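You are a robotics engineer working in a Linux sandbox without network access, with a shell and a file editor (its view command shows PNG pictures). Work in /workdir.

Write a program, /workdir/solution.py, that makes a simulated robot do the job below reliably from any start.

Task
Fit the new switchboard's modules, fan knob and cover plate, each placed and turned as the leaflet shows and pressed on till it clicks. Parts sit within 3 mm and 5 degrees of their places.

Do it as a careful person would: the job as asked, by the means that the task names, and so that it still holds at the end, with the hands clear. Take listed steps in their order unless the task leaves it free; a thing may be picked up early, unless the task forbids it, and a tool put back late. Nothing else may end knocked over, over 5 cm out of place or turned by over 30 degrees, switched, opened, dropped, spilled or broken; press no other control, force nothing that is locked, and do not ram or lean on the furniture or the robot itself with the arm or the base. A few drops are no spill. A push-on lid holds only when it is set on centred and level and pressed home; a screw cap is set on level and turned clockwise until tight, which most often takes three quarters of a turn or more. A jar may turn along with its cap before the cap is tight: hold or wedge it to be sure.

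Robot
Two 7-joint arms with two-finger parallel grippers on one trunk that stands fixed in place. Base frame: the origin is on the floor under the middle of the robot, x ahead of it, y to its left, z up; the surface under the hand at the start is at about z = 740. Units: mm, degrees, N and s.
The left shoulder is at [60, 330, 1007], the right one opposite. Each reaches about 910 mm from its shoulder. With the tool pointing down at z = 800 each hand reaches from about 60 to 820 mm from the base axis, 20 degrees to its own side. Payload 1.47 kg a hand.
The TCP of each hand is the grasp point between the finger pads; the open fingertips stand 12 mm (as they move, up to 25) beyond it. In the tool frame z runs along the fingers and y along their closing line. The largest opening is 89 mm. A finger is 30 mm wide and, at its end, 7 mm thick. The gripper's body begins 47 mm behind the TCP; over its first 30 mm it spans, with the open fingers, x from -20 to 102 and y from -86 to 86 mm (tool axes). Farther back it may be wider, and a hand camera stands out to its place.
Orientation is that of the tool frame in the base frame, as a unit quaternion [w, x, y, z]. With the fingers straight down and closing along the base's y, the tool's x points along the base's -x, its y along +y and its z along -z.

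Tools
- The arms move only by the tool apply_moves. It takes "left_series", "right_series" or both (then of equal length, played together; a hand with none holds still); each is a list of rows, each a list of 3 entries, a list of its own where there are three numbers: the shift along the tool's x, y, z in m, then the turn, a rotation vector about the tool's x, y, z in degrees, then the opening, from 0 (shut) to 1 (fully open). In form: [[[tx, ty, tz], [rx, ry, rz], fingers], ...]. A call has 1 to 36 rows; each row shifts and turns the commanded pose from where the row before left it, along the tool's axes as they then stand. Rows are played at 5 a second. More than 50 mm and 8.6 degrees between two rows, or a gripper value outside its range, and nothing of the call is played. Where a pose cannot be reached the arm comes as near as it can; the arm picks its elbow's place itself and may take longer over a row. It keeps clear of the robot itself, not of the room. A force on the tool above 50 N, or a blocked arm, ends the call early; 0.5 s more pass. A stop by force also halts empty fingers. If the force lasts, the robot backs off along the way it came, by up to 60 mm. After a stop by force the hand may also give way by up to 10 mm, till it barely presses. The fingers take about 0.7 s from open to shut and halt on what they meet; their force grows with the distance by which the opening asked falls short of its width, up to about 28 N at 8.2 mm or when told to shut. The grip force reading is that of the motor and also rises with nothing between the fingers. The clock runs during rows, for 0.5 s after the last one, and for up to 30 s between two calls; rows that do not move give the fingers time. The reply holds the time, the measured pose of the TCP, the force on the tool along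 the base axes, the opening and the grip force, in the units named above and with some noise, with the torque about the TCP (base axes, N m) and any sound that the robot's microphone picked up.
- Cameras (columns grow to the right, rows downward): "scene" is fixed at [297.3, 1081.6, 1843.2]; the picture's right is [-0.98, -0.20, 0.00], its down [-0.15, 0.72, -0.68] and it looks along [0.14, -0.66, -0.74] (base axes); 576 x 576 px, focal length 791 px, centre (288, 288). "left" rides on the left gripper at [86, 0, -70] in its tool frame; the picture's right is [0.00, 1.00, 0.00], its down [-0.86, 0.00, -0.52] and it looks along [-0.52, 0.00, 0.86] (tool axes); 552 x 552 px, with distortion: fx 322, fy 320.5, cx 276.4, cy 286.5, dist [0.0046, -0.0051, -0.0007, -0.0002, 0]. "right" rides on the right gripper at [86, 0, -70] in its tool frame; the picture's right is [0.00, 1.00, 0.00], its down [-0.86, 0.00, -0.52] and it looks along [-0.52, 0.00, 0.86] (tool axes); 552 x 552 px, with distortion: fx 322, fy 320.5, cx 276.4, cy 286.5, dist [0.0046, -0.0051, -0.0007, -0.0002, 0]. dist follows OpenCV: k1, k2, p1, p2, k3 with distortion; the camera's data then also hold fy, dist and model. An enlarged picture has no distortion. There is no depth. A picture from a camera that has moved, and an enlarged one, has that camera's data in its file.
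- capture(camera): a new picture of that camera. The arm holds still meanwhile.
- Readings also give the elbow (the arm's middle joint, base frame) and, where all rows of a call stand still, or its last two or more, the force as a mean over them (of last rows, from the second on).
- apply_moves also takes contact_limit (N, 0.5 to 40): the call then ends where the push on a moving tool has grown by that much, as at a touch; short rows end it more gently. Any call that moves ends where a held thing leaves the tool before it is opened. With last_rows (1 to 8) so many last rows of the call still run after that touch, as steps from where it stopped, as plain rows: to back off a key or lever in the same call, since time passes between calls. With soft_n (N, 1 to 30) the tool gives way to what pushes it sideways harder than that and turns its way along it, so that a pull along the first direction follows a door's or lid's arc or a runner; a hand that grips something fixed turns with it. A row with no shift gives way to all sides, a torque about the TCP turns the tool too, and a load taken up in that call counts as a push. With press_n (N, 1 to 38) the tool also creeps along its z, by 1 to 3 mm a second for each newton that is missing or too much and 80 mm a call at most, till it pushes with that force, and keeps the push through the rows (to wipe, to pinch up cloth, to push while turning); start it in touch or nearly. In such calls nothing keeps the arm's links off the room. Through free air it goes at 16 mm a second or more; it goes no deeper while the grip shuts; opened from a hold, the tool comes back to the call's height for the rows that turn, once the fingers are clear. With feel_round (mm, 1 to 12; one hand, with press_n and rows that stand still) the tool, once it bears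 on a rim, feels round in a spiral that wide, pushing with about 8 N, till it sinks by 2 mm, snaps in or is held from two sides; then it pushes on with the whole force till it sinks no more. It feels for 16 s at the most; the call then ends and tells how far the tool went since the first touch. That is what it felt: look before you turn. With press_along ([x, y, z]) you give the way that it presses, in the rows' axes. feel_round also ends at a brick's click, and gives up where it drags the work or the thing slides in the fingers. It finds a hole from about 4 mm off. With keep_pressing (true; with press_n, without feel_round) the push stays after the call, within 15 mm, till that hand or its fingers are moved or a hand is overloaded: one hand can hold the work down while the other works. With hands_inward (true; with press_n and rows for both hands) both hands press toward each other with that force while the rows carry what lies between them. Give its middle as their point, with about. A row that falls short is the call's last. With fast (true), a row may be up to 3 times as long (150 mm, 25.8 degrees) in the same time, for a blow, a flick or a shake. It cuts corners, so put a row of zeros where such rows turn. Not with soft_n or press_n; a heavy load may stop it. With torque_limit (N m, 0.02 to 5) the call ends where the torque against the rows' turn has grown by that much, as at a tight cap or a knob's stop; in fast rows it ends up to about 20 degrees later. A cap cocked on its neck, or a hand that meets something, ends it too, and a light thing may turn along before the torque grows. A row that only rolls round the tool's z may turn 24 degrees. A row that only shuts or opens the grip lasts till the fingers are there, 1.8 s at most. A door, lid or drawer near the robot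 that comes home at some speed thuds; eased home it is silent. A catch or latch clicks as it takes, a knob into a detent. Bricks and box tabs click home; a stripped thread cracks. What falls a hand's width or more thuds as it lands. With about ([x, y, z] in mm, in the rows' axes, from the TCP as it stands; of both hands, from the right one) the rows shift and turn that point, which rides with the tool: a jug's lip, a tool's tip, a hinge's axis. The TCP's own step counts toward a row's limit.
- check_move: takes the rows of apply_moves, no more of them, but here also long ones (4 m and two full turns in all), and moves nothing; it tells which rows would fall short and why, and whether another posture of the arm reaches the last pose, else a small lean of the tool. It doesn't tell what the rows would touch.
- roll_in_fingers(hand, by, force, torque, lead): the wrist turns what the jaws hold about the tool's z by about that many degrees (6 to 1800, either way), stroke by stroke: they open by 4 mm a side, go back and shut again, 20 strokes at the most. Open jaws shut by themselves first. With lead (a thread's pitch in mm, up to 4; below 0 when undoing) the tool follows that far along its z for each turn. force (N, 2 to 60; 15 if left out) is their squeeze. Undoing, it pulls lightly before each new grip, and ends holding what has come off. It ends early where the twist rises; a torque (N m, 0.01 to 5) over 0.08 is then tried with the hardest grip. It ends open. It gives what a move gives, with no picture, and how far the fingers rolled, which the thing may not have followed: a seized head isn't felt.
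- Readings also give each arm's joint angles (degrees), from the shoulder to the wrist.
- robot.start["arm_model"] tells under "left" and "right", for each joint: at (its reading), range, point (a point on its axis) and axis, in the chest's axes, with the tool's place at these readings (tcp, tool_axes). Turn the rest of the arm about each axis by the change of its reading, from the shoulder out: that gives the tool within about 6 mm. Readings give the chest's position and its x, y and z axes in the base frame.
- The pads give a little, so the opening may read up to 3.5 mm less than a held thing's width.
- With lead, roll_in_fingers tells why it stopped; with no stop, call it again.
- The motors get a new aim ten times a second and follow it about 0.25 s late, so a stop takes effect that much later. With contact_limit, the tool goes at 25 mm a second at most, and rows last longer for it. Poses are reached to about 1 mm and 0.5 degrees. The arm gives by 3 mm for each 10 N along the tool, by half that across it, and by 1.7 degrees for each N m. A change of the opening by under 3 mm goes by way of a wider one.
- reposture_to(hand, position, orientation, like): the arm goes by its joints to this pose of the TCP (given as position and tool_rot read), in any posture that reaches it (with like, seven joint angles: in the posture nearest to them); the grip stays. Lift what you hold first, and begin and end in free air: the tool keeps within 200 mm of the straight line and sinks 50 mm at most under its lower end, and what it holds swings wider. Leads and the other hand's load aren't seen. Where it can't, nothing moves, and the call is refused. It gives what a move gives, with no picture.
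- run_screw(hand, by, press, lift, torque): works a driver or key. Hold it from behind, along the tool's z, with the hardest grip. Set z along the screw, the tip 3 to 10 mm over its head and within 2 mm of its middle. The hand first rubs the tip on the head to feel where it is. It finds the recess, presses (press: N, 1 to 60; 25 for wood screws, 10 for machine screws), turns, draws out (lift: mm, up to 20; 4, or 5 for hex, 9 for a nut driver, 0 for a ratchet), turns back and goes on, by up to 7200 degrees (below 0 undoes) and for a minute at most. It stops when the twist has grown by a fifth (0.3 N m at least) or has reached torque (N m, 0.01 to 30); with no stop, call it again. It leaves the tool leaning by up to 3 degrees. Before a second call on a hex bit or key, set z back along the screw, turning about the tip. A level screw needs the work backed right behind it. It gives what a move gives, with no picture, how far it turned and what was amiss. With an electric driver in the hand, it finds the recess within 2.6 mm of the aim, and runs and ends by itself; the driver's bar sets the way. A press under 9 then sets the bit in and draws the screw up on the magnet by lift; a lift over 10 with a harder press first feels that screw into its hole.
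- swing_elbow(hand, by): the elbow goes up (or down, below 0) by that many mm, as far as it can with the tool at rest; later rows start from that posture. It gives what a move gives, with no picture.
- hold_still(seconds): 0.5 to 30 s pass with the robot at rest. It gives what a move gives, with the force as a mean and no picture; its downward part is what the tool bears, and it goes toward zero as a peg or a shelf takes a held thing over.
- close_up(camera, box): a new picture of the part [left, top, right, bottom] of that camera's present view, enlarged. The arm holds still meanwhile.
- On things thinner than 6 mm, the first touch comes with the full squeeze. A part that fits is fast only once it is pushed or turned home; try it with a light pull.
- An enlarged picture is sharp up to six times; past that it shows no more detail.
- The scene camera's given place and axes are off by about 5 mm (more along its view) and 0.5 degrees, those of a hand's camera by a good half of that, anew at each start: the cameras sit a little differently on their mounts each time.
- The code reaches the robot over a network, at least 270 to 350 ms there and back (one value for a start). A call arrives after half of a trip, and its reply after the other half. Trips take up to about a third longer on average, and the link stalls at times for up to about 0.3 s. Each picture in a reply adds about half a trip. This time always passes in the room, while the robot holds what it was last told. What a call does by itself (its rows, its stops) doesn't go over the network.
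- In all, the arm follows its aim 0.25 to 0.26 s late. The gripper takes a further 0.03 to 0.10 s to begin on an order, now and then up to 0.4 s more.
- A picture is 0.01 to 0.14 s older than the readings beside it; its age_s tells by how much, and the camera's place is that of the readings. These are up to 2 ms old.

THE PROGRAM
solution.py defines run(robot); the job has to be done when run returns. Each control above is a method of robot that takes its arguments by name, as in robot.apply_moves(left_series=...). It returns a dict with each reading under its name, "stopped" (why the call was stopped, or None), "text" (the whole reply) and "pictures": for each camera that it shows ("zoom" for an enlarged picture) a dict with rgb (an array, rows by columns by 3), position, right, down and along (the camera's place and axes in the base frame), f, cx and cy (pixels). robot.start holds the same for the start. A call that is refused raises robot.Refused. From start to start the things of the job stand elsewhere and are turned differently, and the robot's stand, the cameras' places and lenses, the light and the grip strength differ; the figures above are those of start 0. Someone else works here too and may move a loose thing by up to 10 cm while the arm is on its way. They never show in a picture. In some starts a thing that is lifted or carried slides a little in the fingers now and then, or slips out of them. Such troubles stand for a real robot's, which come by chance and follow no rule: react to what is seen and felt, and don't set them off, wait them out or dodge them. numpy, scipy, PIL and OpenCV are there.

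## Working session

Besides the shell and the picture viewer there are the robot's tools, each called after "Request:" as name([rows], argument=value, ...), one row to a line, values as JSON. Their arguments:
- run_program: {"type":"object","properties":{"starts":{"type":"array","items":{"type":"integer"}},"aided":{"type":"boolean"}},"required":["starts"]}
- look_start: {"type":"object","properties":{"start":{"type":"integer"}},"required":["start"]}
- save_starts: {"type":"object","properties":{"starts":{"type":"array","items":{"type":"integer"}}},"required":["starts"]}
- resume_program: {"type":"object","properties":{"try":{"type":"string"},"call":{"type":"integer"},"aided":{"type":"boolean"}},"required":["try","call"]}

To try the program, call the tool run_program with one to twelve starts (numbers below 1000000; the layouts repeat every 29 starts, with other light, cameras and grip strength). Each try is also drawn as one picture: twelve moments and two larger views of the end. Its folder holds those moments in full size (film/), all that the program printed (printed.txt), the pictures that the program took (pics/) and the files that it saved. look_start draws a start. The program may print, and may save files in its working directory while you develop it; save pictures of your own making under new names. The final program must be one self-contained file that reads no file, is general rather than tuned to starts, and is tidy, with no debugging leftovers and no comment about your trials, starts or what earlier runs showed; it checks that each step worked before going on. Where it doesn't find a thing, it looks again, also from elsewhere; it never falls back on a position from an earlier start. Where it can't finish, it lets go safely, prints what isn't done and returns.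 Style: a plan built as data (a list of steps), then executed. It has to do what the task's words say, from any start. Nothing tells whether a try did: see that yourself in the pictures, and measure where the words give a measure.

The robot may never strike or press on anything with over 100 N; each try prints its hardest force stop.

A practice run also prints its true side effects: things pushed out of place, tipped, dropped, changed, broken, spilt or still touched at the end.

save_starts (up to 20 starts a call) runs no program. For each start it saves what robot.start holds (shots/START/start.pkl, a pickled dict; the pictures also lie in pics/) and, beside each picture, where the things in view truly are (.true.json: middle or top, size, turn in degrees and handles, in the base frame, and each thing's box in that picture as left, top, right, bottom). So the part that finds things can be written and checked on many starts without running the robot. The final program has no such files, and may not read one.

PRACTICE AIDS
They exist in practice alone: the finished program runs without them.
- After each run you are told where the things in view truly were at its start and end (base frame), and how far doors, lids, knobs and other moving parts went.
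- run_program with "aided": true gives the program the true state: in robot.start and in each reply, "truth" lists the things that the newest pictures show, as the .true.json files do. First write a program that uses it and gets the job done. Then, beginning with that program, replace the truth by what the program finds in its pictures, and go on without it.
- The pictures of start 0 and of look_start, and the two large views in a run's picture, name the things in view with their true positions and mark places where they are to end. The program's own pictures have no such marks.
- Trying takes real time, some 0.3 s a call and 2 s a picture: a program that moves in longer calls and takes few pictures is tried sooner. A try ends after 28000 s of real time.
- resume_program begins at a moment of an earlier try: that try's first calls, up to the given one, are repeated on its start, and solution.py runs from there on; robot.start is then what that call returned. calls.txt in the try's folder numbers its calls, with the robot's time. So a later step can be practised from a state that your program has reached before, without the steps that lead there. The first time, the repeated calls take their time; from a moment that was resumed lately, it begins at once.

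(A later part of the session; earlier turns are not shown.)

```bash
cd /workdir; cat src/e_bench.py src/f_finding.py
```

```text
# ---------------------------------------------------------------- what stands where, and ways round it

TABLE_HEIGHT = 740.0
MAP_CENTRE, MAP_CELLS, MAP_CELL = np.array([300.0, 0, 0]), 190, 4
HAND_BODY = [block(46, 96, -77, -43), block(80, 124, -200, -68), block(72, 64, -125, -52, x=76), block(124, 124, -320, -200)]


def skin(solid, step):
    """Points all over a block."""
    low, high = solid.corners.min(axis=0), solid.corners.max(axis=0)
    ticks = [np.linspace(a, b, math.ceil((b - a) / step) + 1) for a, b in zip(low, high)]
    grid = np.array(list(itertools.product(*ticks)))
    return grid[(np.isclose(grid, low) | np.isclose(grid, high)).any(axis=1)]


@functools.lru_cache(maxsize=None)
def hand_points(gap):
    fingers = finger_solids(gap)
    return np.concatenate([skin(solid, step) for solid, step in zip(fingers + HAND_BODY, (5, 10, 15) * 2 + (20, 20, 20, 40))])


def clearance(aim, points, obstacles):
    points = carry(tool_pose(aim), points)
    return min(solid.distance(points) for solid in obstacles)


@dataclass(eq=False)
class Thing:
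    kind: str
    pose: np.ndarray

    @property
    def middle(self):
        return carry(self.pose, (0, 0, KINDS[self.kind].waist))

    @property
    def upright(self):
        return self.pose[2, 2] > 0.96


class Bench:
    """What is known of the table and the things on it."""

    def __init__(self):
        self.table, self.box, self.leaflet = TABLE_HEIGHT, None, None
        self.things, self.trays, self.done = [], [], []
        self.wood, self.blue = np.zeros((2, 2 * MAP_CELLS + 1, 2 * MAP_CELLS + 1), np.uint8)
        self.edge = None

    def map_ground(self, picture):
        """Notes where the picture shows the bare table and the blue trays."""
        ground = picture.from_above(picture.ground, MAP_CENTRE + (0, 0, self.table), MAP_CELLS, MAP_CELL)[0]
        for layer, seen in ((self.wood, ground[..., 0]), (self.blue, ground[..., 1])):
            layer |= cv2.morphologyEx((seen > 0.7).astype(np.uint8), cv2.MORPH_OPEN, np.ones((5, 5), np.uint8))
        patches = [patch for patch in patches_of(self.wood) if cv2.contourArea(patch) > 20000]
        self.edge = cv2.convexHull(np.concatenate(patches)) if patches else None
        closed = cv2.morphologyEx(self.blue * self.top(inset=0), cv2.MORPH_CLOSE, np.ones((9, 9), np.uint8))
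        self.trays = [cv2.convexHull(patch) for patch in patches_of(closed) if cv2.contourArea(patch) > 8000]

    def top(self, inset):
        """The cells of the map that lie this far within the table's edge."""
        cells = np.zeros_like(self.wood)
        if self.edge is not None:
            cv2.fillConvexPoly(cells, np.int32((self.edge - MAP_CENTRE[:2]) / MAP_CELL + MAP_CELLS), 1)
        return cv2.erode(cells, np.ones((2 * round(inset / MAP_CELL) + 1,) * 2, np.uint8))

    def over_table(self, point):
        return self.edge is None or depth_in(self.edge, point) > 5

    def floor(self, point):
        """The height at which a part would stand at this point."""
        if self.box is not None and (abs(carry(inverse(self.box), point)[:2]) < (112, 73)).all():
            return self.box[2, 3]
        return self.table + TRAY_FLOOR * any(depth_in(tray, point) > 0 for tray in self.trays)

    def standing(self, without=None):
        solids = [] if self.leaflet is None else [LEAFLET.moved(self.leaflet @ pose((0, -12, 0)))]
        if self.box is not None:
            solids += placed([BOX_ARROW] + box_shape(self.done), self.box)
        for thing in self.things:
            if thing is not without:
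                solids += placed(KINDS[thing.kind].bulk, thing.pose)
        return [solid for solid in solids if not solid.flat]

    def obstacles(self, without=None):
        solids = [block(4000, 4000, 0, self.table)] + self.standing(without)
        if self.box is not None:
            solids.append(BOX_BASE.moved(self.box))
        for middle, (width, length), yaw in map(cv2.minAreaRect, self.trays):
            rims = [block(7, length, 0, TRAY_RIM, x=side * (width / 2 - 3)) for side in (-1, 1)]
            rims += [block(width, 7, 0, TRAY_RIM, y=side * (length / 2 - 3)) for side in (-1, 1)]
            solids += placed([block(width, length, 0, TRAY_FLOOR)] + rims, pose((*middle, self.table), yaw))
        return solids

    def free_spots(self, without):
        """Level places with room round them, on the table and in the trays."""
        level = [solid for solid in self.obstacles(without) if solid.corners[:, 2].max() > self.table + TRAY_FLOOR + 1]
        seen = cv2.erode((self.wood | self.blue) * self.top(inset=20), np.ones((9, 9), np.uint8))
        points = level_grid(MAP_CENTRE + (0, 0, self.table + 8), MAP_CELLS, MAP_CELL)[::7, ::7][seen[::7, ::7] > 0]
        return [np.r_[point[:2], self.floor(point)] for point in points
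                if min(solid.distance(point[None]) for solid in level + self.shadows(without)) > 42]

    def shadows(self, without):
        """The room under things that overhang the table."""
        solids = [solid for thing in self.things if thing is not without for solid in placed(KINDS[thing.kind].bulk, thing.pose)]
        return [Solid(solid.corners[:, :2], 0, solid.corners[:, 2].max(), None) for solid in solids]


def depth_in(outline, point):
    return cv2.pointPolygonTest(outline, (float(point[0]), float(point[1])), True)


def patches_of(layer):
    """The outlines of a map's patches, in mm."""
    outlines = cv2.findContours(layer, cv2.RETR_EXTERNAL, cv2.CHAIN_APPROX_SIMPLE)[0]
    return [np.float32((outline[:, 0] - MAP_CELLS) * MAP_CELL + MAP_CENTRE[:2]) for outline in outlines]


# ---------------------------------------------------------------- finding things in pictures

PLATE_COLOUR = np.array([0.93, 0.99, 1.02])


def spot_box(picture, done, near, within, yaws):
    """Roughly where the box is, or None."""
    guesses = [(None, box_shape(done), pose(near, yaw)) for yaw in yaws]
    _, share, _, at = match(picture, guesses, near, within, radius=185, cell=4, rim=20)[0]
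    return at if share > 0.3 else None


def fit_box(picture, done, at, slack, turns=(0,), depth=1.5, hidden_by=()):
    """The box's exact pose, from a guess that may be off by slack."""
    shape, fits = box_shape(done), []
    for turn in turns:
        guess = at @ pose(yaw=turn)
        if slack > 1.5:
            ranges = [span(slack, 2), span(slack, 2), span(depth - 1.5, 6), [0], [0], span(0.6 * slack, 1.5)]
            guess = scan(picture, shape, guess, ranges, 2, spacing=4, hidden_by=hidden_by)[0]
        freedom = (4, 4, depth, 0.25 * depth, 0.25 * depth, 2)
        fits.append(refine(picture, shape, guess, freedom, (2.5, 1.5, 0.8), spacing=2.5, hidden_by=hidden_by))
    return max(fits, key=lambda fit: fit.support)


def levelled(matrix):
    return pose(matrix[:3, 3], yaw_of(matrix))


def calibrate(hand, views):
    """Finds the camera's errors from pictures of the box, each with the pose at which it shows it."""
    def misses(values):
        found = [values[:3] / 3, values[3:6] / 0.4]
        for picture, seen in views:
            camera = picture.hand_pose @ CAMERA_ON_TOOL @ nudge(values[:6])
            error = inverse(pose(values[6:9], values[9])) @ camera @ inverse(picture.pose) @ seen
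            found += [error[:3, 3] / 0.4, Rotation.from_matrix(error[:3, :3]).as_rotvec(degrees=True) / 0.2]
        return np.concatenate(found)

    seen = views[0][1]
    values = least_squares(misses, np.r_[hand.mount, seen[:3, 3], yaw_of(seen)], loss="soft_l1", f_scale=2).x
    colours = []
    for picture, seen in views:
        pixels = picture.project(carry(seen, [(x, y, 0) for x in span(60, 5) for y in (-5, 0, 5)]))
        columns, rows = pixels[picture.shows(pixels)].astype(int).T
        colours += list(picture.data["rgb"][rows, columns])
    hand.mount, hand.tint = values[:6], np.median(colours, axis=0) / PLATE_COLOUR
    return pose(values[6:9], values[9])


def find_leaflet(picture, table):
    """The middle of the leaflet's lower edge, or None."""
    shape = [block(490, 70, 0, 0.1, "wood"), leaflet_part(155, "nothing"), leaflet_part(30, "light")]
    at = pose((850, 50, table), -90)
    for within, turn, step in ((260, 50, 5), (40, 6, 2)):
        guesses = [(None, shape, at @ pose(yaw=yaw)) for yaw in span(turn, step)]
        _, share, _, at = match(picture, guesses, at[:3, 3], within, radius=270, cell=5, rim=0)[0]
    fit = refine(picture, [LEAFLET], at, (15, 8, 0.1, 0.1, 0.1, 3), (14, 8, 4, 2), spacing=6)
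    return fit.pose if share > 0.25 and fit.support > 0.6 else None


def resting_poses(kind, tipped):
    """The ways in which a part can lie on the level, with its middle over the origin."""
    tilts = [(86, 0), (-86, 0), (0, 83), (0, -83), (180, 0)] if tipped else [(0, 0)]
    for pitch, roll in tilts:
        turned = pose(pitch=pitch, roll=roll)
        corners = carry(turned, corners_of(KINDS[kind].shape))
        middle = (corners.min(axis=0) + corners.max(axis=0)) / 2
        yield pose((-middle[0], -middle[1], -corners[:, 2].min())) @ turned


def along_pointer(picture, at):
    """The knob's pose, turned to where its white pointer is seen."""
    angles = np.arange(0, 360, 3)
    rays = [[heading_vector(angle + 90) * radius + (0, 0, KINDS["knob"].top) for radius in range(4, 11)] for angle in angles]
    pixels = picture.project(carry(at, rays))
    brightness = map_coordinates(picture.tones[0], [pixels[..., 1], pixels[..., 0]], order=1, mode="nearest")
    return at @ pose(yaw=angles[np.median(brightness, axis=1).argmax()])


def judge(picture, kind, at, hidden_by):
    """Fits a guess to the edges. Returns its worth, its share of the best match of colours, and the fit."""
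    shape, pivot = KINDS[kind].shape, pose(carry(at, (0, 0, KINDS[kind].waist)))
    tilt = 1.0 if at[2, 2] > 0.99 else 4.0
    if kind == "knob":
        at = along_pointer(picture, refine(picture, shape[:1], at, (3, 3, 0.5, 0, 0, 0), (3, 2), pivot).pose)
    fit = refine(picture, shape, at, (3, 3, 1.5, tilt, tilt, 6), (3, 2, 1.2, 0.7), pivot, 1.2, hidden_by)
    area, share = match(picture, [(kind, shape, fit.pose)], pivot[:3, 3], 0, radius=44, cell=0.8)[0][:2]
    return fit.evidence + area / 8, share, fit


def identify(picture, kinds, spot, within, hidden_by=()):
    """The part that stands or lies near a spot on the table, or None."""
    judged = []
    for tipped in (False, True):
        guesses = [(kind, KINDS[kind].shape, pose(spot, yaw) @ rest)
                   for kind in kinds for rest in resting_poses(kind, tipped) for yaw in range(0, 360, 15)]
        chosen = []
        for _, _, kind, at in match(picture, guesses, spot + (0, 0, 22), within, radius=44, cell=1.5):
            if len(chosen) < 14 and not any(kind == rival and apart(at, other)[1] < 40 for rival, other in chosen):
                chosen.append((kind, at))
        judged += [(*judge(picture, kind, at, hidden_by), kind) for kind, at in chosen]
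        _, share, fit, kind = max(judged, key=lambda entry: entry[0])
        if share > 0.5 and fit.support > 0.75:
            break
    return Thing(kind, fit.pose) if share > 0.25 and fit.support > 0.6 else None


def spot_cover(picture, near, within):
    """Roughly where the cover is, or None."""
    guesses = [(None, KINDS["cover"].shape, pose(near, yaw)) for yaw in range(0, 180, 5)]
    _, share, _, at = match(picture, guesses, near + (0, 0, 8), within, radius=150, cell=4, rim=12)[0]
    return at if share > 0.25 else None


def fit_cover(picture, at):
    shape = KINDS["cover"].shape
    at = scan(picture, shape, at, [span(8, 2), span(8, 2), [-10, -5, 0, 5], [0], [0], span(4.5, 1.5)], 2, spacing=4)[0]
    fit = refine(picture, shape, at, (4, 4, 5, 3, 3, 2), (4, 3, 2, 1.2, 0.8), spacing=3)
    return Thing("cover", fit.pose) if fit.support > 0.6 else None


def still_there(picture, thing):
    """False if the picture shows the thing's place without it."""
    if not picture.shows(picture.project(corners_of(placed(KINDS[thing.kind].bulk, thing.pose))), 5).all():
        return True
    radius, cell = (150, 4) if thing.kind == "cover" else (44, 1.5)
    return match(picture, [(None, KINDS[thing.kind].shape, thing.pose)], thing.middle, 4, radius, cell)[0][1] > 0.15


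def odd_spot(picture, bench, passed_over):
    """A place on the table where the picture shows something small that is not known yet, or None."""
    unknown = copy.copy(picture)
    unknown.clear = picture.clear.copy()
    unknown.blank_out(bench.standing(), margin=3)
    centre = MAP_CENTRE + (0, 0, bench.table)
    grid = level_grid(centre, MAP_CELLS, MAP_CELL)
    stuff = unknown.from_above(picture.looks, centre, MAP_CELLS, MAP_CELL)[0][..., :3].sum(axis=2) * bench.top(inset=8)
    peaks = cv2.GaussianBlur(stuff, (0, 0), 9 / MAP_CELL) - cv2.GaussianBlur(stuff, (0, 0), 45 / MAP_CELL)
    for spot in passed_over:
        peaks[np.linalg.norm(grid - picture.onto_plane(spot + (0, 0, 20), bench.table), axis=2) < 32] = 0
    if peaks.max() < 0.2:
        return None
    peak = grid[np.unravel_index(peaks.argmax(), peaks.shape)]
    weights = stuff * (np.linalg.norm(grid - peak, axis=2) < 30)
    spot = picture.onto_plane((grid * weights[..., None]).sum(axis=(0, 1)) / weights.sum(), bench.table + 20)
    return np.r_[spot[:2], bench.floor(spot)]


def fit_in_hand(picture, kind, expected):
    """The pose in the tool's frame of what the fingers hold, or None. It can slide and swing between the pads."""
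    shape, at = KINDS[kind].shape, picture.hand_pose @ expected
    pivot = picture.hand_pose @ pose(carry(expected, (0, 0, KINDS[kind].waist)))
    guesses = [at] + scan(picture, shape, at, [span(12, 1.5), [0], span(7.5, 1.5), [0], span(24, 4), [0]], 1.5, pivot, keep=4)
    freedom = (3, 0.7, 2, 0.7, 4, 6 if kind == "knob" else 1)
    fits = [refine(picture, shape, guess, freedom, (2, 1.5, 1, 0.6), pivot, 1.2) for guess in guesses]
    best = max(fits, key=lambda fit: fit.evidence)
    best = fits[0] if fits[0].evidence > 0.92 * best.evidence else best
    return inverse(picture.hand_pose) @ best.pose if best.support > 0.55 else None
```

```bash
cd /workdir; cat src/g_planning.py src/h_job.py
```

```text
# ---------------------------------------------------------------- planning moves

HOVER, SPARE_OPENING, RELEASE = 42.0, 15.0, 6.0
LEANS, TIPPING_LEANS = (0, -12, 12, 24, 35, 45), (-28, -20, -10, 0, 15, 30, 45, 55, 62)


def route(hand, start, end, points, obstacles, allowed=lambda aim: True):
    """Waypoints from start to end that keep these points of the tool clear, or None."""
    margin = min(12, clearance(start, points, obstacles) - 1, clearance(end, points, obstacles) - 1)
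    spare = min(8, hand.spare_reach(start) - 1, hand.spare_reach(end) - 1)
    for lift, hub_reach in itertools.product((0, 30, 60, 110, 180, 260), (None, 620, 540, 460)):
        level = min(start[2], end[2]) + lift
        first, last = [raised(aim, max(level - aim[2], 0)) for aim in (start, end)]
        waypoints = [first, last, end]
        if hub_reach:
            hub = hand.shoulder + hub_reach * heading_vector(hand.bearing((start + end) / 2))
            hub[0], hub[2] = max(hub[0], 420), (first[2] + last[2]) / 2
            waypoints[1:1] = [np.r_[hub, aim[3:]] for aim in (start, end)]
        aims = [aim for a, b in zip([start] + waypoints, waypoints) for aim in between(a, b, 20, 10)]
        if (all(hand.spare_reach(aim) > spare and allowed(aim) for aim in aims)
                and all(clearance(aim, points, obstacles) > margin for aim in aims)):
            return [b for a, b in zip([start] + waypoints, waypoints) if not np.allclose(a, b)] or [end]
    return None


def aim_with(point_of_tool, point, heading, lean):
    """The aim that brings a point of the tool to a point in the room."""
    return np.r_[point - carry(tool_pose((0, 0, 0, heading, lean)), point_of_tool), heading, lean]


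def viewpoints(hand, point, distance, obstacles, swings=(0, -30, 30, -60, 60), leans=(20, 35, 50)):
    """Aims from which the hand's camera sees a point past the fingers, the most direct ones first."""
    sight = CAMERA_ON_TOOL[:3, 3] + distance * np.array([-math.sin(math.radians(20)), 0, math.cos(math.radians(20))])
    for lean, swing in itertools.product(leans, swings):
        aim = hand.unwound(aim_with(sight, point, hand.bearing(point) + swing, lean))
        if hand.comfortable(aim, 25) and clearance(aim, hand_points(FULL_OPENING), obstacles) > 20:
            yield aim


def stretch(hand, aim):
    """How awkward it is for the arm to come down to an aim; infinite if it cannot."""
    if not (hand.comfortable(aim, 8) and hand.comfortable(raised(aim, HOVER), 8) and -31 < aim[4] < 66):
        return math.inf
    return abs(aim[4]) / 15 + max(0, 35 - hand.spare_reach(aim)) / 15 + max(0, abs(hand.twist(aim)) - 100) / 25


def crowding(aim, gap, obstacles):
    room = clearance(aim, hand_points(round(gap)), obstacles)
    return 4 / room if room > 1.4 else math.inf


@dataclass
class Grip:
    hand: Hand
    kind: str
    width: float
    held: np.ndarray   # the thing's pose in the tool's frame

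    def aim_for(self, at):
        """The aim at which the thing has this pose."""
        return self.hand.unwound(Hand.aim_of(at @ inverse(self.held), 0))

    def points(self):
        load = np.concatenate([skin(solid, 12) for solid in KINDS[self.kind].bulk])
        return np.concatenate([hand_points(round(self.width)), carry(self.held, load)])


def grips(hands, thing, obstacles):
    """The ways to take a thing as it lies, each with its cost."""
    kind = KINDS[thing.kind]
    for angle in range(0, 360, 15 if thing.kind == "knob" else 90):
        line, width = thing.pose[:3, :3] @ heading_vector(angle), kind.widths[angle // 90 % 2]
        if width is None or abs(line[2]) > 0.25:
            continue
        for lean in LEANS if thing.upright else TIPPING_LEANS:
            pad = (-0.2 * np.clip(lean, -45, 45), 0, fingertip(width) - 4)
            aim = aim_with(pad, thing.middle, math.degrees(math.atan2(line[0], -line[1])), lean)
            costs = [stretch(hand, aim) for hand in hands]
            crowded = crowding(aim, width + SPARE_OPENING, obstacles) if min(costs) < math.inf else math.inf
            for hand, cost in zip(hands, costs):
                if cost + crowded < math.inf:
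                    yield cost + crowded, Grip(hand, thing.kind, width, inverse(tool_pose(aim)) @ thing.pose)


def seats(step, box):
    return [box @ pose(step.place, turn) for turn in KINDS[step.kind].turns]


def letting_go(grip, seat, obstacles):
    """The cost of bringing a gripped part to its seat, and how far above it the fingers have to let go."""
    aim, (least, most) = grip.aim_for(seat), KINDS[grip.kind].let_go
    cost = stretch(grip.hand, aim)
    if cost < math.inf:
        for height in np.arange(least, most + 0.1):
            if clearance(raised(aim, height), hand_points(round(grip.width + RELEASE)), obstacles) > 1.2:
                return cost + 0.15 * (height - least), height
    return math.inf, most


def ways_to_seat(hands, thing, step, bench):
    """(cost, grip, seat) for each way to carry a thing straight to its seat."""
    obstacles, others = bench.obstacles(), bench.obstacles(without=thing)
    ways = [(cost + letting_go(grip, seat, others)[0], grip, seat)
            for cost, grip in grips(hands, thing, obstacles) for seat in seats(step, bench.box)]
    return sorted((way for way in ways if way[0] < math.inf), key=lambda way: way[0])


def ways_to_set_down(options, thing, bench, onward):
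    """(cost, grip, pose) for setting a thing on a free spot; onward(pose) is the cost of going on from there."""
    others, ways = bench.obstacles(without=thing), []
    rests = list(resting_poses(thing.kind, thing.pose[2, 2] < -0.5))[:4]
    spots = sorted(bench.free_spots(without=thing), key=lambda spot: np.linalg.norm(spot - bench.box[:3, 3] + (150, 0, 0)))
    for spot, rest, yaw in itertools.product(spots[:60], rests, range(0, 360, 30)):
        at = pose(spot, yaw) @ rest
        further = onward(at) + np.linalg.norm(spot - thing.middle) / 400
        for cost, grip in options if further < math.inf else ():
            if abs((at @ inverse(grip.held))[2, 1]) < 0.25:
                ways.append((cost + stretch(grip.hand, grip.aim_for(at)) + further, grip, at))
    for cost, grip, at in sorted(ways, key=lambda way: way[0]):
        if cost < math.inf and crowding(grip.aim_for(at), grip.width + SPARE_OPENING, others) < 1.5:
            yield cost, grip, at


def onward_cost(hands, thing, step, bench):
    """A function that tells the cost of carrying a thing to its seat from a pose on the table."""
    others = bench.obstacles(without=thing)
    options = [(cost + letting_go(grip, seat, others)[0], grip) for seat in seats(step, bench.box)
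               for cost, grip in grips(hands, Thing(thing.kind, seat @ pose((0, 0, 25))), others)]
    options = sorted(options, key=lambda option: option[0])[:6]
    return lambda at: min([cost + stretch(grip.hand, grip.aim_for(at)) for cost, grip in options], default=math.inf)


def ways_to_press(hands, step, bench, obstacles):
    """(cost, hand, aim, opening) for the ways to set the fingertips on a seated part."""
    opening = 17 if step.kind == "regulator" else 0
    top = carry(bench.box, np.add(step.place, (0, 0, KINDS[step.kind].top)))
    ways = []
    for hand, swing, lean in itertools.product(hands, range(0, 360, 15), (0, 15, 25, 35, 45)):
        aim = hand.unwound(aim_with((-14 if lean else 0, 0, fingertip(opening)), top, yaw_of(bench.box) + swing, lean))
        cost = stretch(hand, aim) + abs(aim[3] - hand.aim[3]) / 90 + np.linalg.norm(aim[:3] - hand.aim[:3]) / 100
        if cost < math.inf:
            ways.append((cost + crowding(raised(aim, 0.7), opening, obstacles), hand, aim, opening))
    return sorted((way for way in ways if way[0] < math.inf), key=lambda way: way[0])


# ---------------------------------------------------------------- the job

# From where the table is looked over: the hand, and the point at which it looks.
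SURVEY = [("left", (720, 50)), ("left", (640, 420)), ("right", (740, -300)), ("right", (560, -60)),
          ("right", (540, -400)), ("left", (520, 150)), ("left", (760, 250)), ("right", (780, -80))]
ATTEMPTS = 12


class Job:
    def __init__(self, robot):
        self.robot, self.bench = robot, Bench()
        self.hands = {side: Hand(robot, side) for side in ("left", "right")}
        self.parked, self.failed = set(), []
        self.grip = self.load = None

    # ---- going about

    def travel(self, hand, aim):
        """Brings a hand to an aim, with the other one out of its way. False if there is no way."""
        for other in self.hands.values():
            if other is not hand:
                self.park(other)
        self.parked.discard(hand)
        return self.go(hand, aim)

    def go(self, hand, aim):
        loaded = self.grip is not None and self.grip.hand is hand
        points = self.grip.points() if loaded else hand_points(round(max(hand.gap, hand.opening)))
        for _ in range(3):
            waypoints = route(hand, hand.aim, aim, points, self.bench.obstacles(without=self.load),
                              self.bench.over_table if loaded else lambda aim: True)
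            if waypoints is None or not hand.can_follow(waypoints):
                return False
            if hand.move(*waypoints):
                return True
            if hand.reply["stopped"]:
                self.rise(hand, 30)
                raise Trouble(f"the {hand.side} hand was stopped on its way: {hand.reply['stopped']}")
        return False

    def park(self, hand):
        if hand not in self.parked:
            places = [(x, hand.shoulder[1] * aside, z, 0, 15) for x, aside, z in ((380, 1.4, 1020), (440, 1.2, 1060), (480, 1.4, 980))]
            if not any(self.go(hand, hand.unwound(place)) for place in places):
                raise Trouble(f"the {hand.side} hand finds no way aside")
            self.parked.add(hand)

    def rise(self, hand, by):
        """Straight up, as far as the arm reaches."""
        heights = [height for height in np.linspace(by, 0, 6)[:-1] if hand.spare_reach(raised(hand.aim, height)) > 2]
        if heights:
            hand.move(raised(hand.aim, heights[0]))

    def view(self, hand, point, distance):
        if self.grip is None:
            hand.opening = FULL_OPENING
        return any(self.travel(hand, aim) for aim in viewpoints(hand, point, distance, self.bench.obstacles(without=self.load)))

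    def nearest_hands(self, point):
        return sorted(self.hands.values(), key=lambda hand: np.linalg.norm(hand.shoulder - point))

    # ---- looking

    def get_ready(self):
        """Finds the box and the leaflet, calibrates both cameras on the box, and finds the parts."""
        bench = self.bench
        for side, point in SURVEY:
            hand = self.hands[side]
            if (bench.box is None or bench.leaflet is None) and self.view(hand, np.r_[point, bench.table], 420):
                picture = hand.look()
                if bench.leaflet is None:
                    bench.leaflet = find_leaflet(picture, bench.table)
                if bench.box is None:
                    self.find_box(hand, picture, np.r_[620, 60, bench.table + BOX_HEIGHT], 300, range(0, 360, 8), (0, 180))
        if bench.box is None:
            raise Trouble("the box is nowhere to be seen")
        for hand in self.hands.values():
            self.calibrate(hand)
        self.survey(SURVEY[:3], lambda: False)
        self.survey(SURVEY[3:], lambda: len(bench.things) >= len(PLAN))

    def find_box(self, hand, picture, near, within, yaws, turns=(0,)):
        bench = self.bench
        guess = spot_box(picture, bench.done, near, within, yaws)
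        if guess is not None:
            fit = fit_box(hand.look_at(guess[:3, 3], 150), bench.done, guess, 10, turns, 8, self.load_solids(picture))
            if fit.support > 0.6:
                bench.box = levelled(fit.pose)
                return True
        return False

    def find_box_again(self, hand):
        near = self.bench.box[:3, 3]
        for offset in ((0, 0, 0), (-80, 60, 0), (40, -80, 0)):
            if self.view(hand, near + offset, 340) and self.find_box(hand, hand.look(), near, 140, yaw_of(self.bench.box) + span(48, 8)):
                return
        raise Trouble("the box is not where it was")

    def load_solids(self, picture):
        return [] if self.grip is None else placed(KINDS[self.grip.kind].bulk, picture.hand_pose @ self.grip.held)

    def calibrate(self, hand):
        bench = self.bench
        for _ in range(3):
            options = list(viewpoints(hand, bench.box[:3, 3], 230, bench.obstacles(), range(-75, 76, 25), (5, 20, 35, 50)))
            views = []
            while options and len(views) < 4:
                novelty = [min([apart(tool_pose(aim), picture.hand_pose)[1] for picture, _ in views] or [abs(hand.twist(aim))])
                           for aim in options]
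                if self.travel(hand, options.pop(int(np.argmax(novelty)))):
                    picture = hand.look_at(bench.box[:3, 3], 115)
                    fit = fit_box(picture, bench.done, bench.box, 8, depth=8)
                    if fit.support < 0.7:
                        break
                    views.append((picture, fit.pose))
            if len(views) >= 3:
                bench.box = calibrate(hand, views)
                if hand is self.hands["left"]:
                    bench.table = bench.box[2, 3] - BOX_HEIGHT
                return
            self.find_box_again(hand)
        raise Trouble(f"the {hand.side} camera could not be calibrated")

    def survey(self, views, enough):
        for side, point in views:
            if enough():
                return
            if self.view(self.hands[side], np.r_[point, self.bench.table], 420):
                self.look_over(self.hands[side])

    def look_over(self, hand):
        """Brings what is known of the loose things in view up to date."""
        bench, picture = self.bench, hand.look()
        bench.map_ground(picture)
        bench.things = [thing for thing in bench.things if still_there(picture, thing)]
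        if not any(thing.kind == "cover" for thing in bench.things):
            guess = spot_cover(picture, picture.onto_plane(carry(picture.pose, (0, -20, 100)), bench.table + TRAY_RIM), 320)
            cover = None if guess is None else fit_cover(hand.look_at(guess[:3, 3], 160), guess)
            bench.things += [cover] if cover else []
        passed_over = []
        while len(passed_over) < 16 and (spot := odd_spot(picture, bench, passed_over)) is not None:
            passed_over.append(spot)
            thing = identify(hand.look_at(spot + (0, 0, 20), 62), PARTS, spot, 18)
            if thing:
                bench.things = [other for other in bench.things if np.linalg.norm(other.middle - thing.middle) > 15] + [thing]

    def things_for(self, step):
        """The loose things that may be this step's part. One that is tipped over is known only by its size."""
        def found():
            alike = [thing for thing in self.bench.things if KINDS[thing.kind].widths == KINDS[step.kind].widths]
            return ([thing for thing in alike if thing.upright and thing.kind == step.kind]
                    or [thing for thing in alike if not thing.upright])

        self.survey(SURVEY, found)
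        if not found():
            raise Trouble(f"no {step.kind} is to be seen")
        return found()

    def look_for(self, thing):
        """Looks round the place where a thing went missing."""
        self.bench.things = [other for other in self.bench.things if other is not thing]
        for hand in self.nearest_hands(thing.middle):
            if self.view(hand, np.r_[thing.middle[:2], self.bench.table], 380):
                return self.look_over(hand)

    # ---- handling

    def choose(self, step):
        """A thing, a grip on it, the pose to bring it to, and whether that is its seat or a stop on the way."""
        bench, hands, things = self.bench, list(self.hands.values()), self.things_for(step)
        ways = [(cost + 0.5 * (grip.hand in self.parked), thing, grip, seat) for thing in things if thing.upright
                for cost, grip, seat in ways_to_seat(hands, thing, step, bench)]
        for _, thing, grip, seat in sorted(ways, key=lambda way: way[0])[:10]:
            if self.practicable(thing, grip, seat @ pose((0, 0, KINDS[step.kind].let_go[1]))):
                return thing, grip, seat, True
        for thing in things:
            options = sorted(grips(hands, thing, bench.obstacles()), key=lambda option: option[0])
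            onward = onward_cost(hands, thing, step, bench) if thing.upright else lambda at: 0
            for _, grip, at in itertools.islice(ways_to_set_down(options[:8] if thing.upright else options, thing, bench, onward), 30):
                if self.practicable(thing, grip, at):
                    return thing, grip, at, False
        raise Trouble(f"there is no way to carry the {step.kind}")

    def practicable(self, thing, grip, at):
        """Has the arm a way to the thing and on with it, by a grip that has not failed yet?"""
        hand, bench, pick, place = grip.hand, self.bench, grip.aim_for(thing.pose), grip.aim_for(at)
        if sum(np.allclose(pick, aim, atol=6) for aim in self.failed) >= 2:
            return False
        there = route(hand, hand.aim, raised(pick, HOVER), hand_points(round(grip.width + SPARE_OPENING)), bench.obstacles())
        onward = there and route(hand, raised(pick, HOVER), raised(place, HOVER - 15), grip.points(), bench.obstacles(thing), bench.over_table)
        return bool(onward) and hand.can_follow(there + [pick, raised(pick, HOVER)] + onward + [place])

    def take(self, thing, grip):
        """Picks a thing up. False if it turned out to lie otherwise, so that the plan has to be made anew."""
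        hand, planned = grip.hand, grip.aim_for(thing.pose)
        hand.opening = grip.width + SPARE_OPENING
        self.failed.append(planned)
        if not self.travel(hand, raised(planned, HOVER)):
            raise Trouble(f"the hand does not get to the {thing.kind}")
        if thing.kind == "cover":
            seen = fit_cover(hand.look(), thing.pose)
        else:
            foot = np.r_[corners_of(placed(KINDS[thing.kind].bulk, thing.pose)).mean(axis=0)[:2], self.bench.floor(thing.middle)]
            seen = identify(hand.look_at(thing.middle, 55), PARTS, foot, 12)
        if seen is None:
            self.rise(hand, 40)
            self.look_for(thing)
            return False
        turned = [seen.pose @ pose(yaw=turn) for turn in KINDS[seen.kind].turns]
        before, known_as = thing.pose, thing.kind
        thing.kind, thing.pose = seen.kind, min(turned, key=lambda at: apart(at, before)[1])
        off, twisted = apart(before, thing.pose)
        if thing.kind != known_as or off > 7 or twisted > 8:
            return False
        aim = grip.aim_for(thing.pose)
        hand.move(raised(aim, 28))
        if not hand.move(aim + hand.miss(), step=4, touch=5):
            self.rise(hand, HOVER)
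            self.look_for(thing)
            raise Trouble(f"the fingers met something on the way down to the {thing.kind}")
        hand.open_to(0)
        if not hand.holds(grip.width):
            hand.open_to(grip.width + SPARE_OPENING)
            self.rise(hand, HOVER)
            self.look_for(thing)
            raise Trouble(f"the fingers missed the {thing.kind}")
        self.grip, self.load = grip, thing
        hand.move(raised(aim, HOVER))
        self.check_load()
        self.failed.pop()
        return True

    def check_load(self):
        hand, thing = self.grip.hand, self.load
        if not hand.holds(self.grip.width):
            self.grip = self.load = None
            thing.pose = pose((thing.middle + hand.aim[:3]) / 2)
            self.rise(hand, 40)
            self.look_for(thing)
            raise Trouble(f"the {thing.kind} slipped from the fingers")

    def bring_over(self, at, height):
        """Carries the load to a height above a pose, and sees how it sits in the fingers by then."""
        grip, hand = self.grip, self.grip.hand
        arrived = self.travel(hand, raised(grip.aim_for(at), height))
        self.check_load()
        if not arrived:
            raise Trouble(f"the {grip.kind} cannot be brought to its place")
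        middle = carry(hand.measured @ grip.held, (0, 0, KINDS[grip.kind].waist))
        held = fit_in_hand(hand.look() if grip.kind == "cover" else hand.look_at(middle, 45), grip.kind, grip.held)
        if held is not None:
            grip.held = held
        return held is not None

    def release(self, at):
        hand, thing = self.grip.hand, self.load
        hand.open_to(self.grip.width + RELEASE)
        thing.pose, self.grip, self.load = at, None, None
        self.rise(hand, 30)

    def set_down(self, at):
        self.bring_over(at, HOVER - 15)
        hand, aim = self.grip.hand, self.grip.aim_for(at)
        hand.move(raised(aim, 14))
        hand.move(raised(aim + hand.miss(), -2), step=2, touch=3)
        self.release(at)

    def set_into(self, step, seat):
        """Sets the load into the mouth of its place and lets go of it."""
        bench, grip, hand = self.bench, self.grip, self.grip.hand
        in_box = inverse(bench.box) @ seat
        for _ in range(4):
            if not self.bring_over(bench.box @ in_box, HOVER):
                raise Trouble(f"it cannot be seen how the {step.kind} sits in the fingers")
            picture = hand.look()
            fit = fit_box(picture, bench.done, bench.box, 6, hidden_by=self.load_solids(picture))
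            if fit.support < 0.6:
                self.find_box_again(hand)
                continue
            bench.box = levelled(fit.pose)
            seat = bench.box @ in_box
            cost, height = letting_go(grip, seat, bench.obstacles(without=self.load))
            if cost == math.inf:
                raise Trouble(f"the {step.kind} does not sit well enough in the fingers")
            aim, most = grip.aim_for(seat), KINDS[step.kind].let_go[1]
            hand.move(raised(aim, most + 17), step=10)
            hand.move(raised(aim + hand.miss(), most + 6), step=3, touch=4)
            hand.heard = ""
            if not hand.reply["stopped"]:
                hand.move(raised(aim + hand.miss(), height), step=2, touch=4)
            self.check_load()
            if hand.measured[2, 3] - aim[2] < most + 1:
                return self.release(seat)
            hand.move(raised(aim, HOVER), step=15)
        raise Trouble(f"the {step.kind} does not go into its place")

    def press_home(self, step, thing):
        bench = self.bench
        for _, hand, aim, opening in ways_to_press(list(self.hands.values()), step, bench, bench.obstacles(without=thing))[:8]:
            hand.opening = opening
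            if self.travel(hand, raised(aim, 26)):
                break
        else:
            raise Trouble(f"there is no way to press the {step.kind}")
        hand.open_to(opening)
        for force in (6, 10, 14):
            hand.move(raised(aim + hand.miss() * (force == 6), -2 - force), step=2, touch=force)
            if "snap" in hand.heard:
                break
        above = hand.measured[2, 3] - aim[2]
        hand.move(raised(aim, 50))
        if "pop" in hand.heard:
            raise Failure(f"a part came unclipped as the {step.kind} was pressed")
        if "snap" not in hand.heard or above > 3:
            self.look_for(thing)
            raise Trouble(f"the {step.kind} did not click home")
        bench.things.remove(thing)
        bench.done.append(step)

    def free_hand(self):
        """Sets down what is still held: where it was taken from, or else on a free spot."""
        if self.grip is None:
            return
        grip, thing = self.grip, self.load
        elsewhere = ways_to_set_down([(0, grip)], thing, self.bench, lambda at: 0)
        on_table = thing.pose[2, 3] < self.bench.table + BOX_HEIGHT - BODY - 1 or thing.kind == "cover"
        for at in itertools.chain([thing.pose] * on_table, (at for _, _, at in itertools.islice(elsewhere, 12))):
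            try:
                return self.set_down(at)
            except Trouble:
                if self.grip is None:
                    return
        raise Failure(f"there is no place to set the {thing.kind} down")

    def carry_out(self, step):
        for _ in range(ATTEMPTS):
            try:
                thing, grip, at, is_seat = self.choose(step)
                if not self.take(thing, grip):
                    continue
                if is_seat:
                    self.set_into(step, at)
                    return self.press_home(step, thing)
                self.set_down(at)
            except Trouble as trouble:
                print(f"Trying again: {trouble}.")
                self.free_hand()
        raise Failure(f"the {step.kind} could not be fitted")

    def withdraw(self):
        for hand in self.hands.values():
            self.park(hand)


def run(robot):
    job = Job(robot)
    try:
        job.get_ready()
        for step in PLAN:
            job.carry_out(step)
    except (Trouble, Failure, robot.Refused) as trouble:
        print(f"Stopped: {trouble}.")
    job.withdraw()
    left = [step.kind for step in PLAN if step not in job.bench.done]
    print("Not fitted: " + ", ".join(left) + "." if left else "All parts are fitted.")
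```

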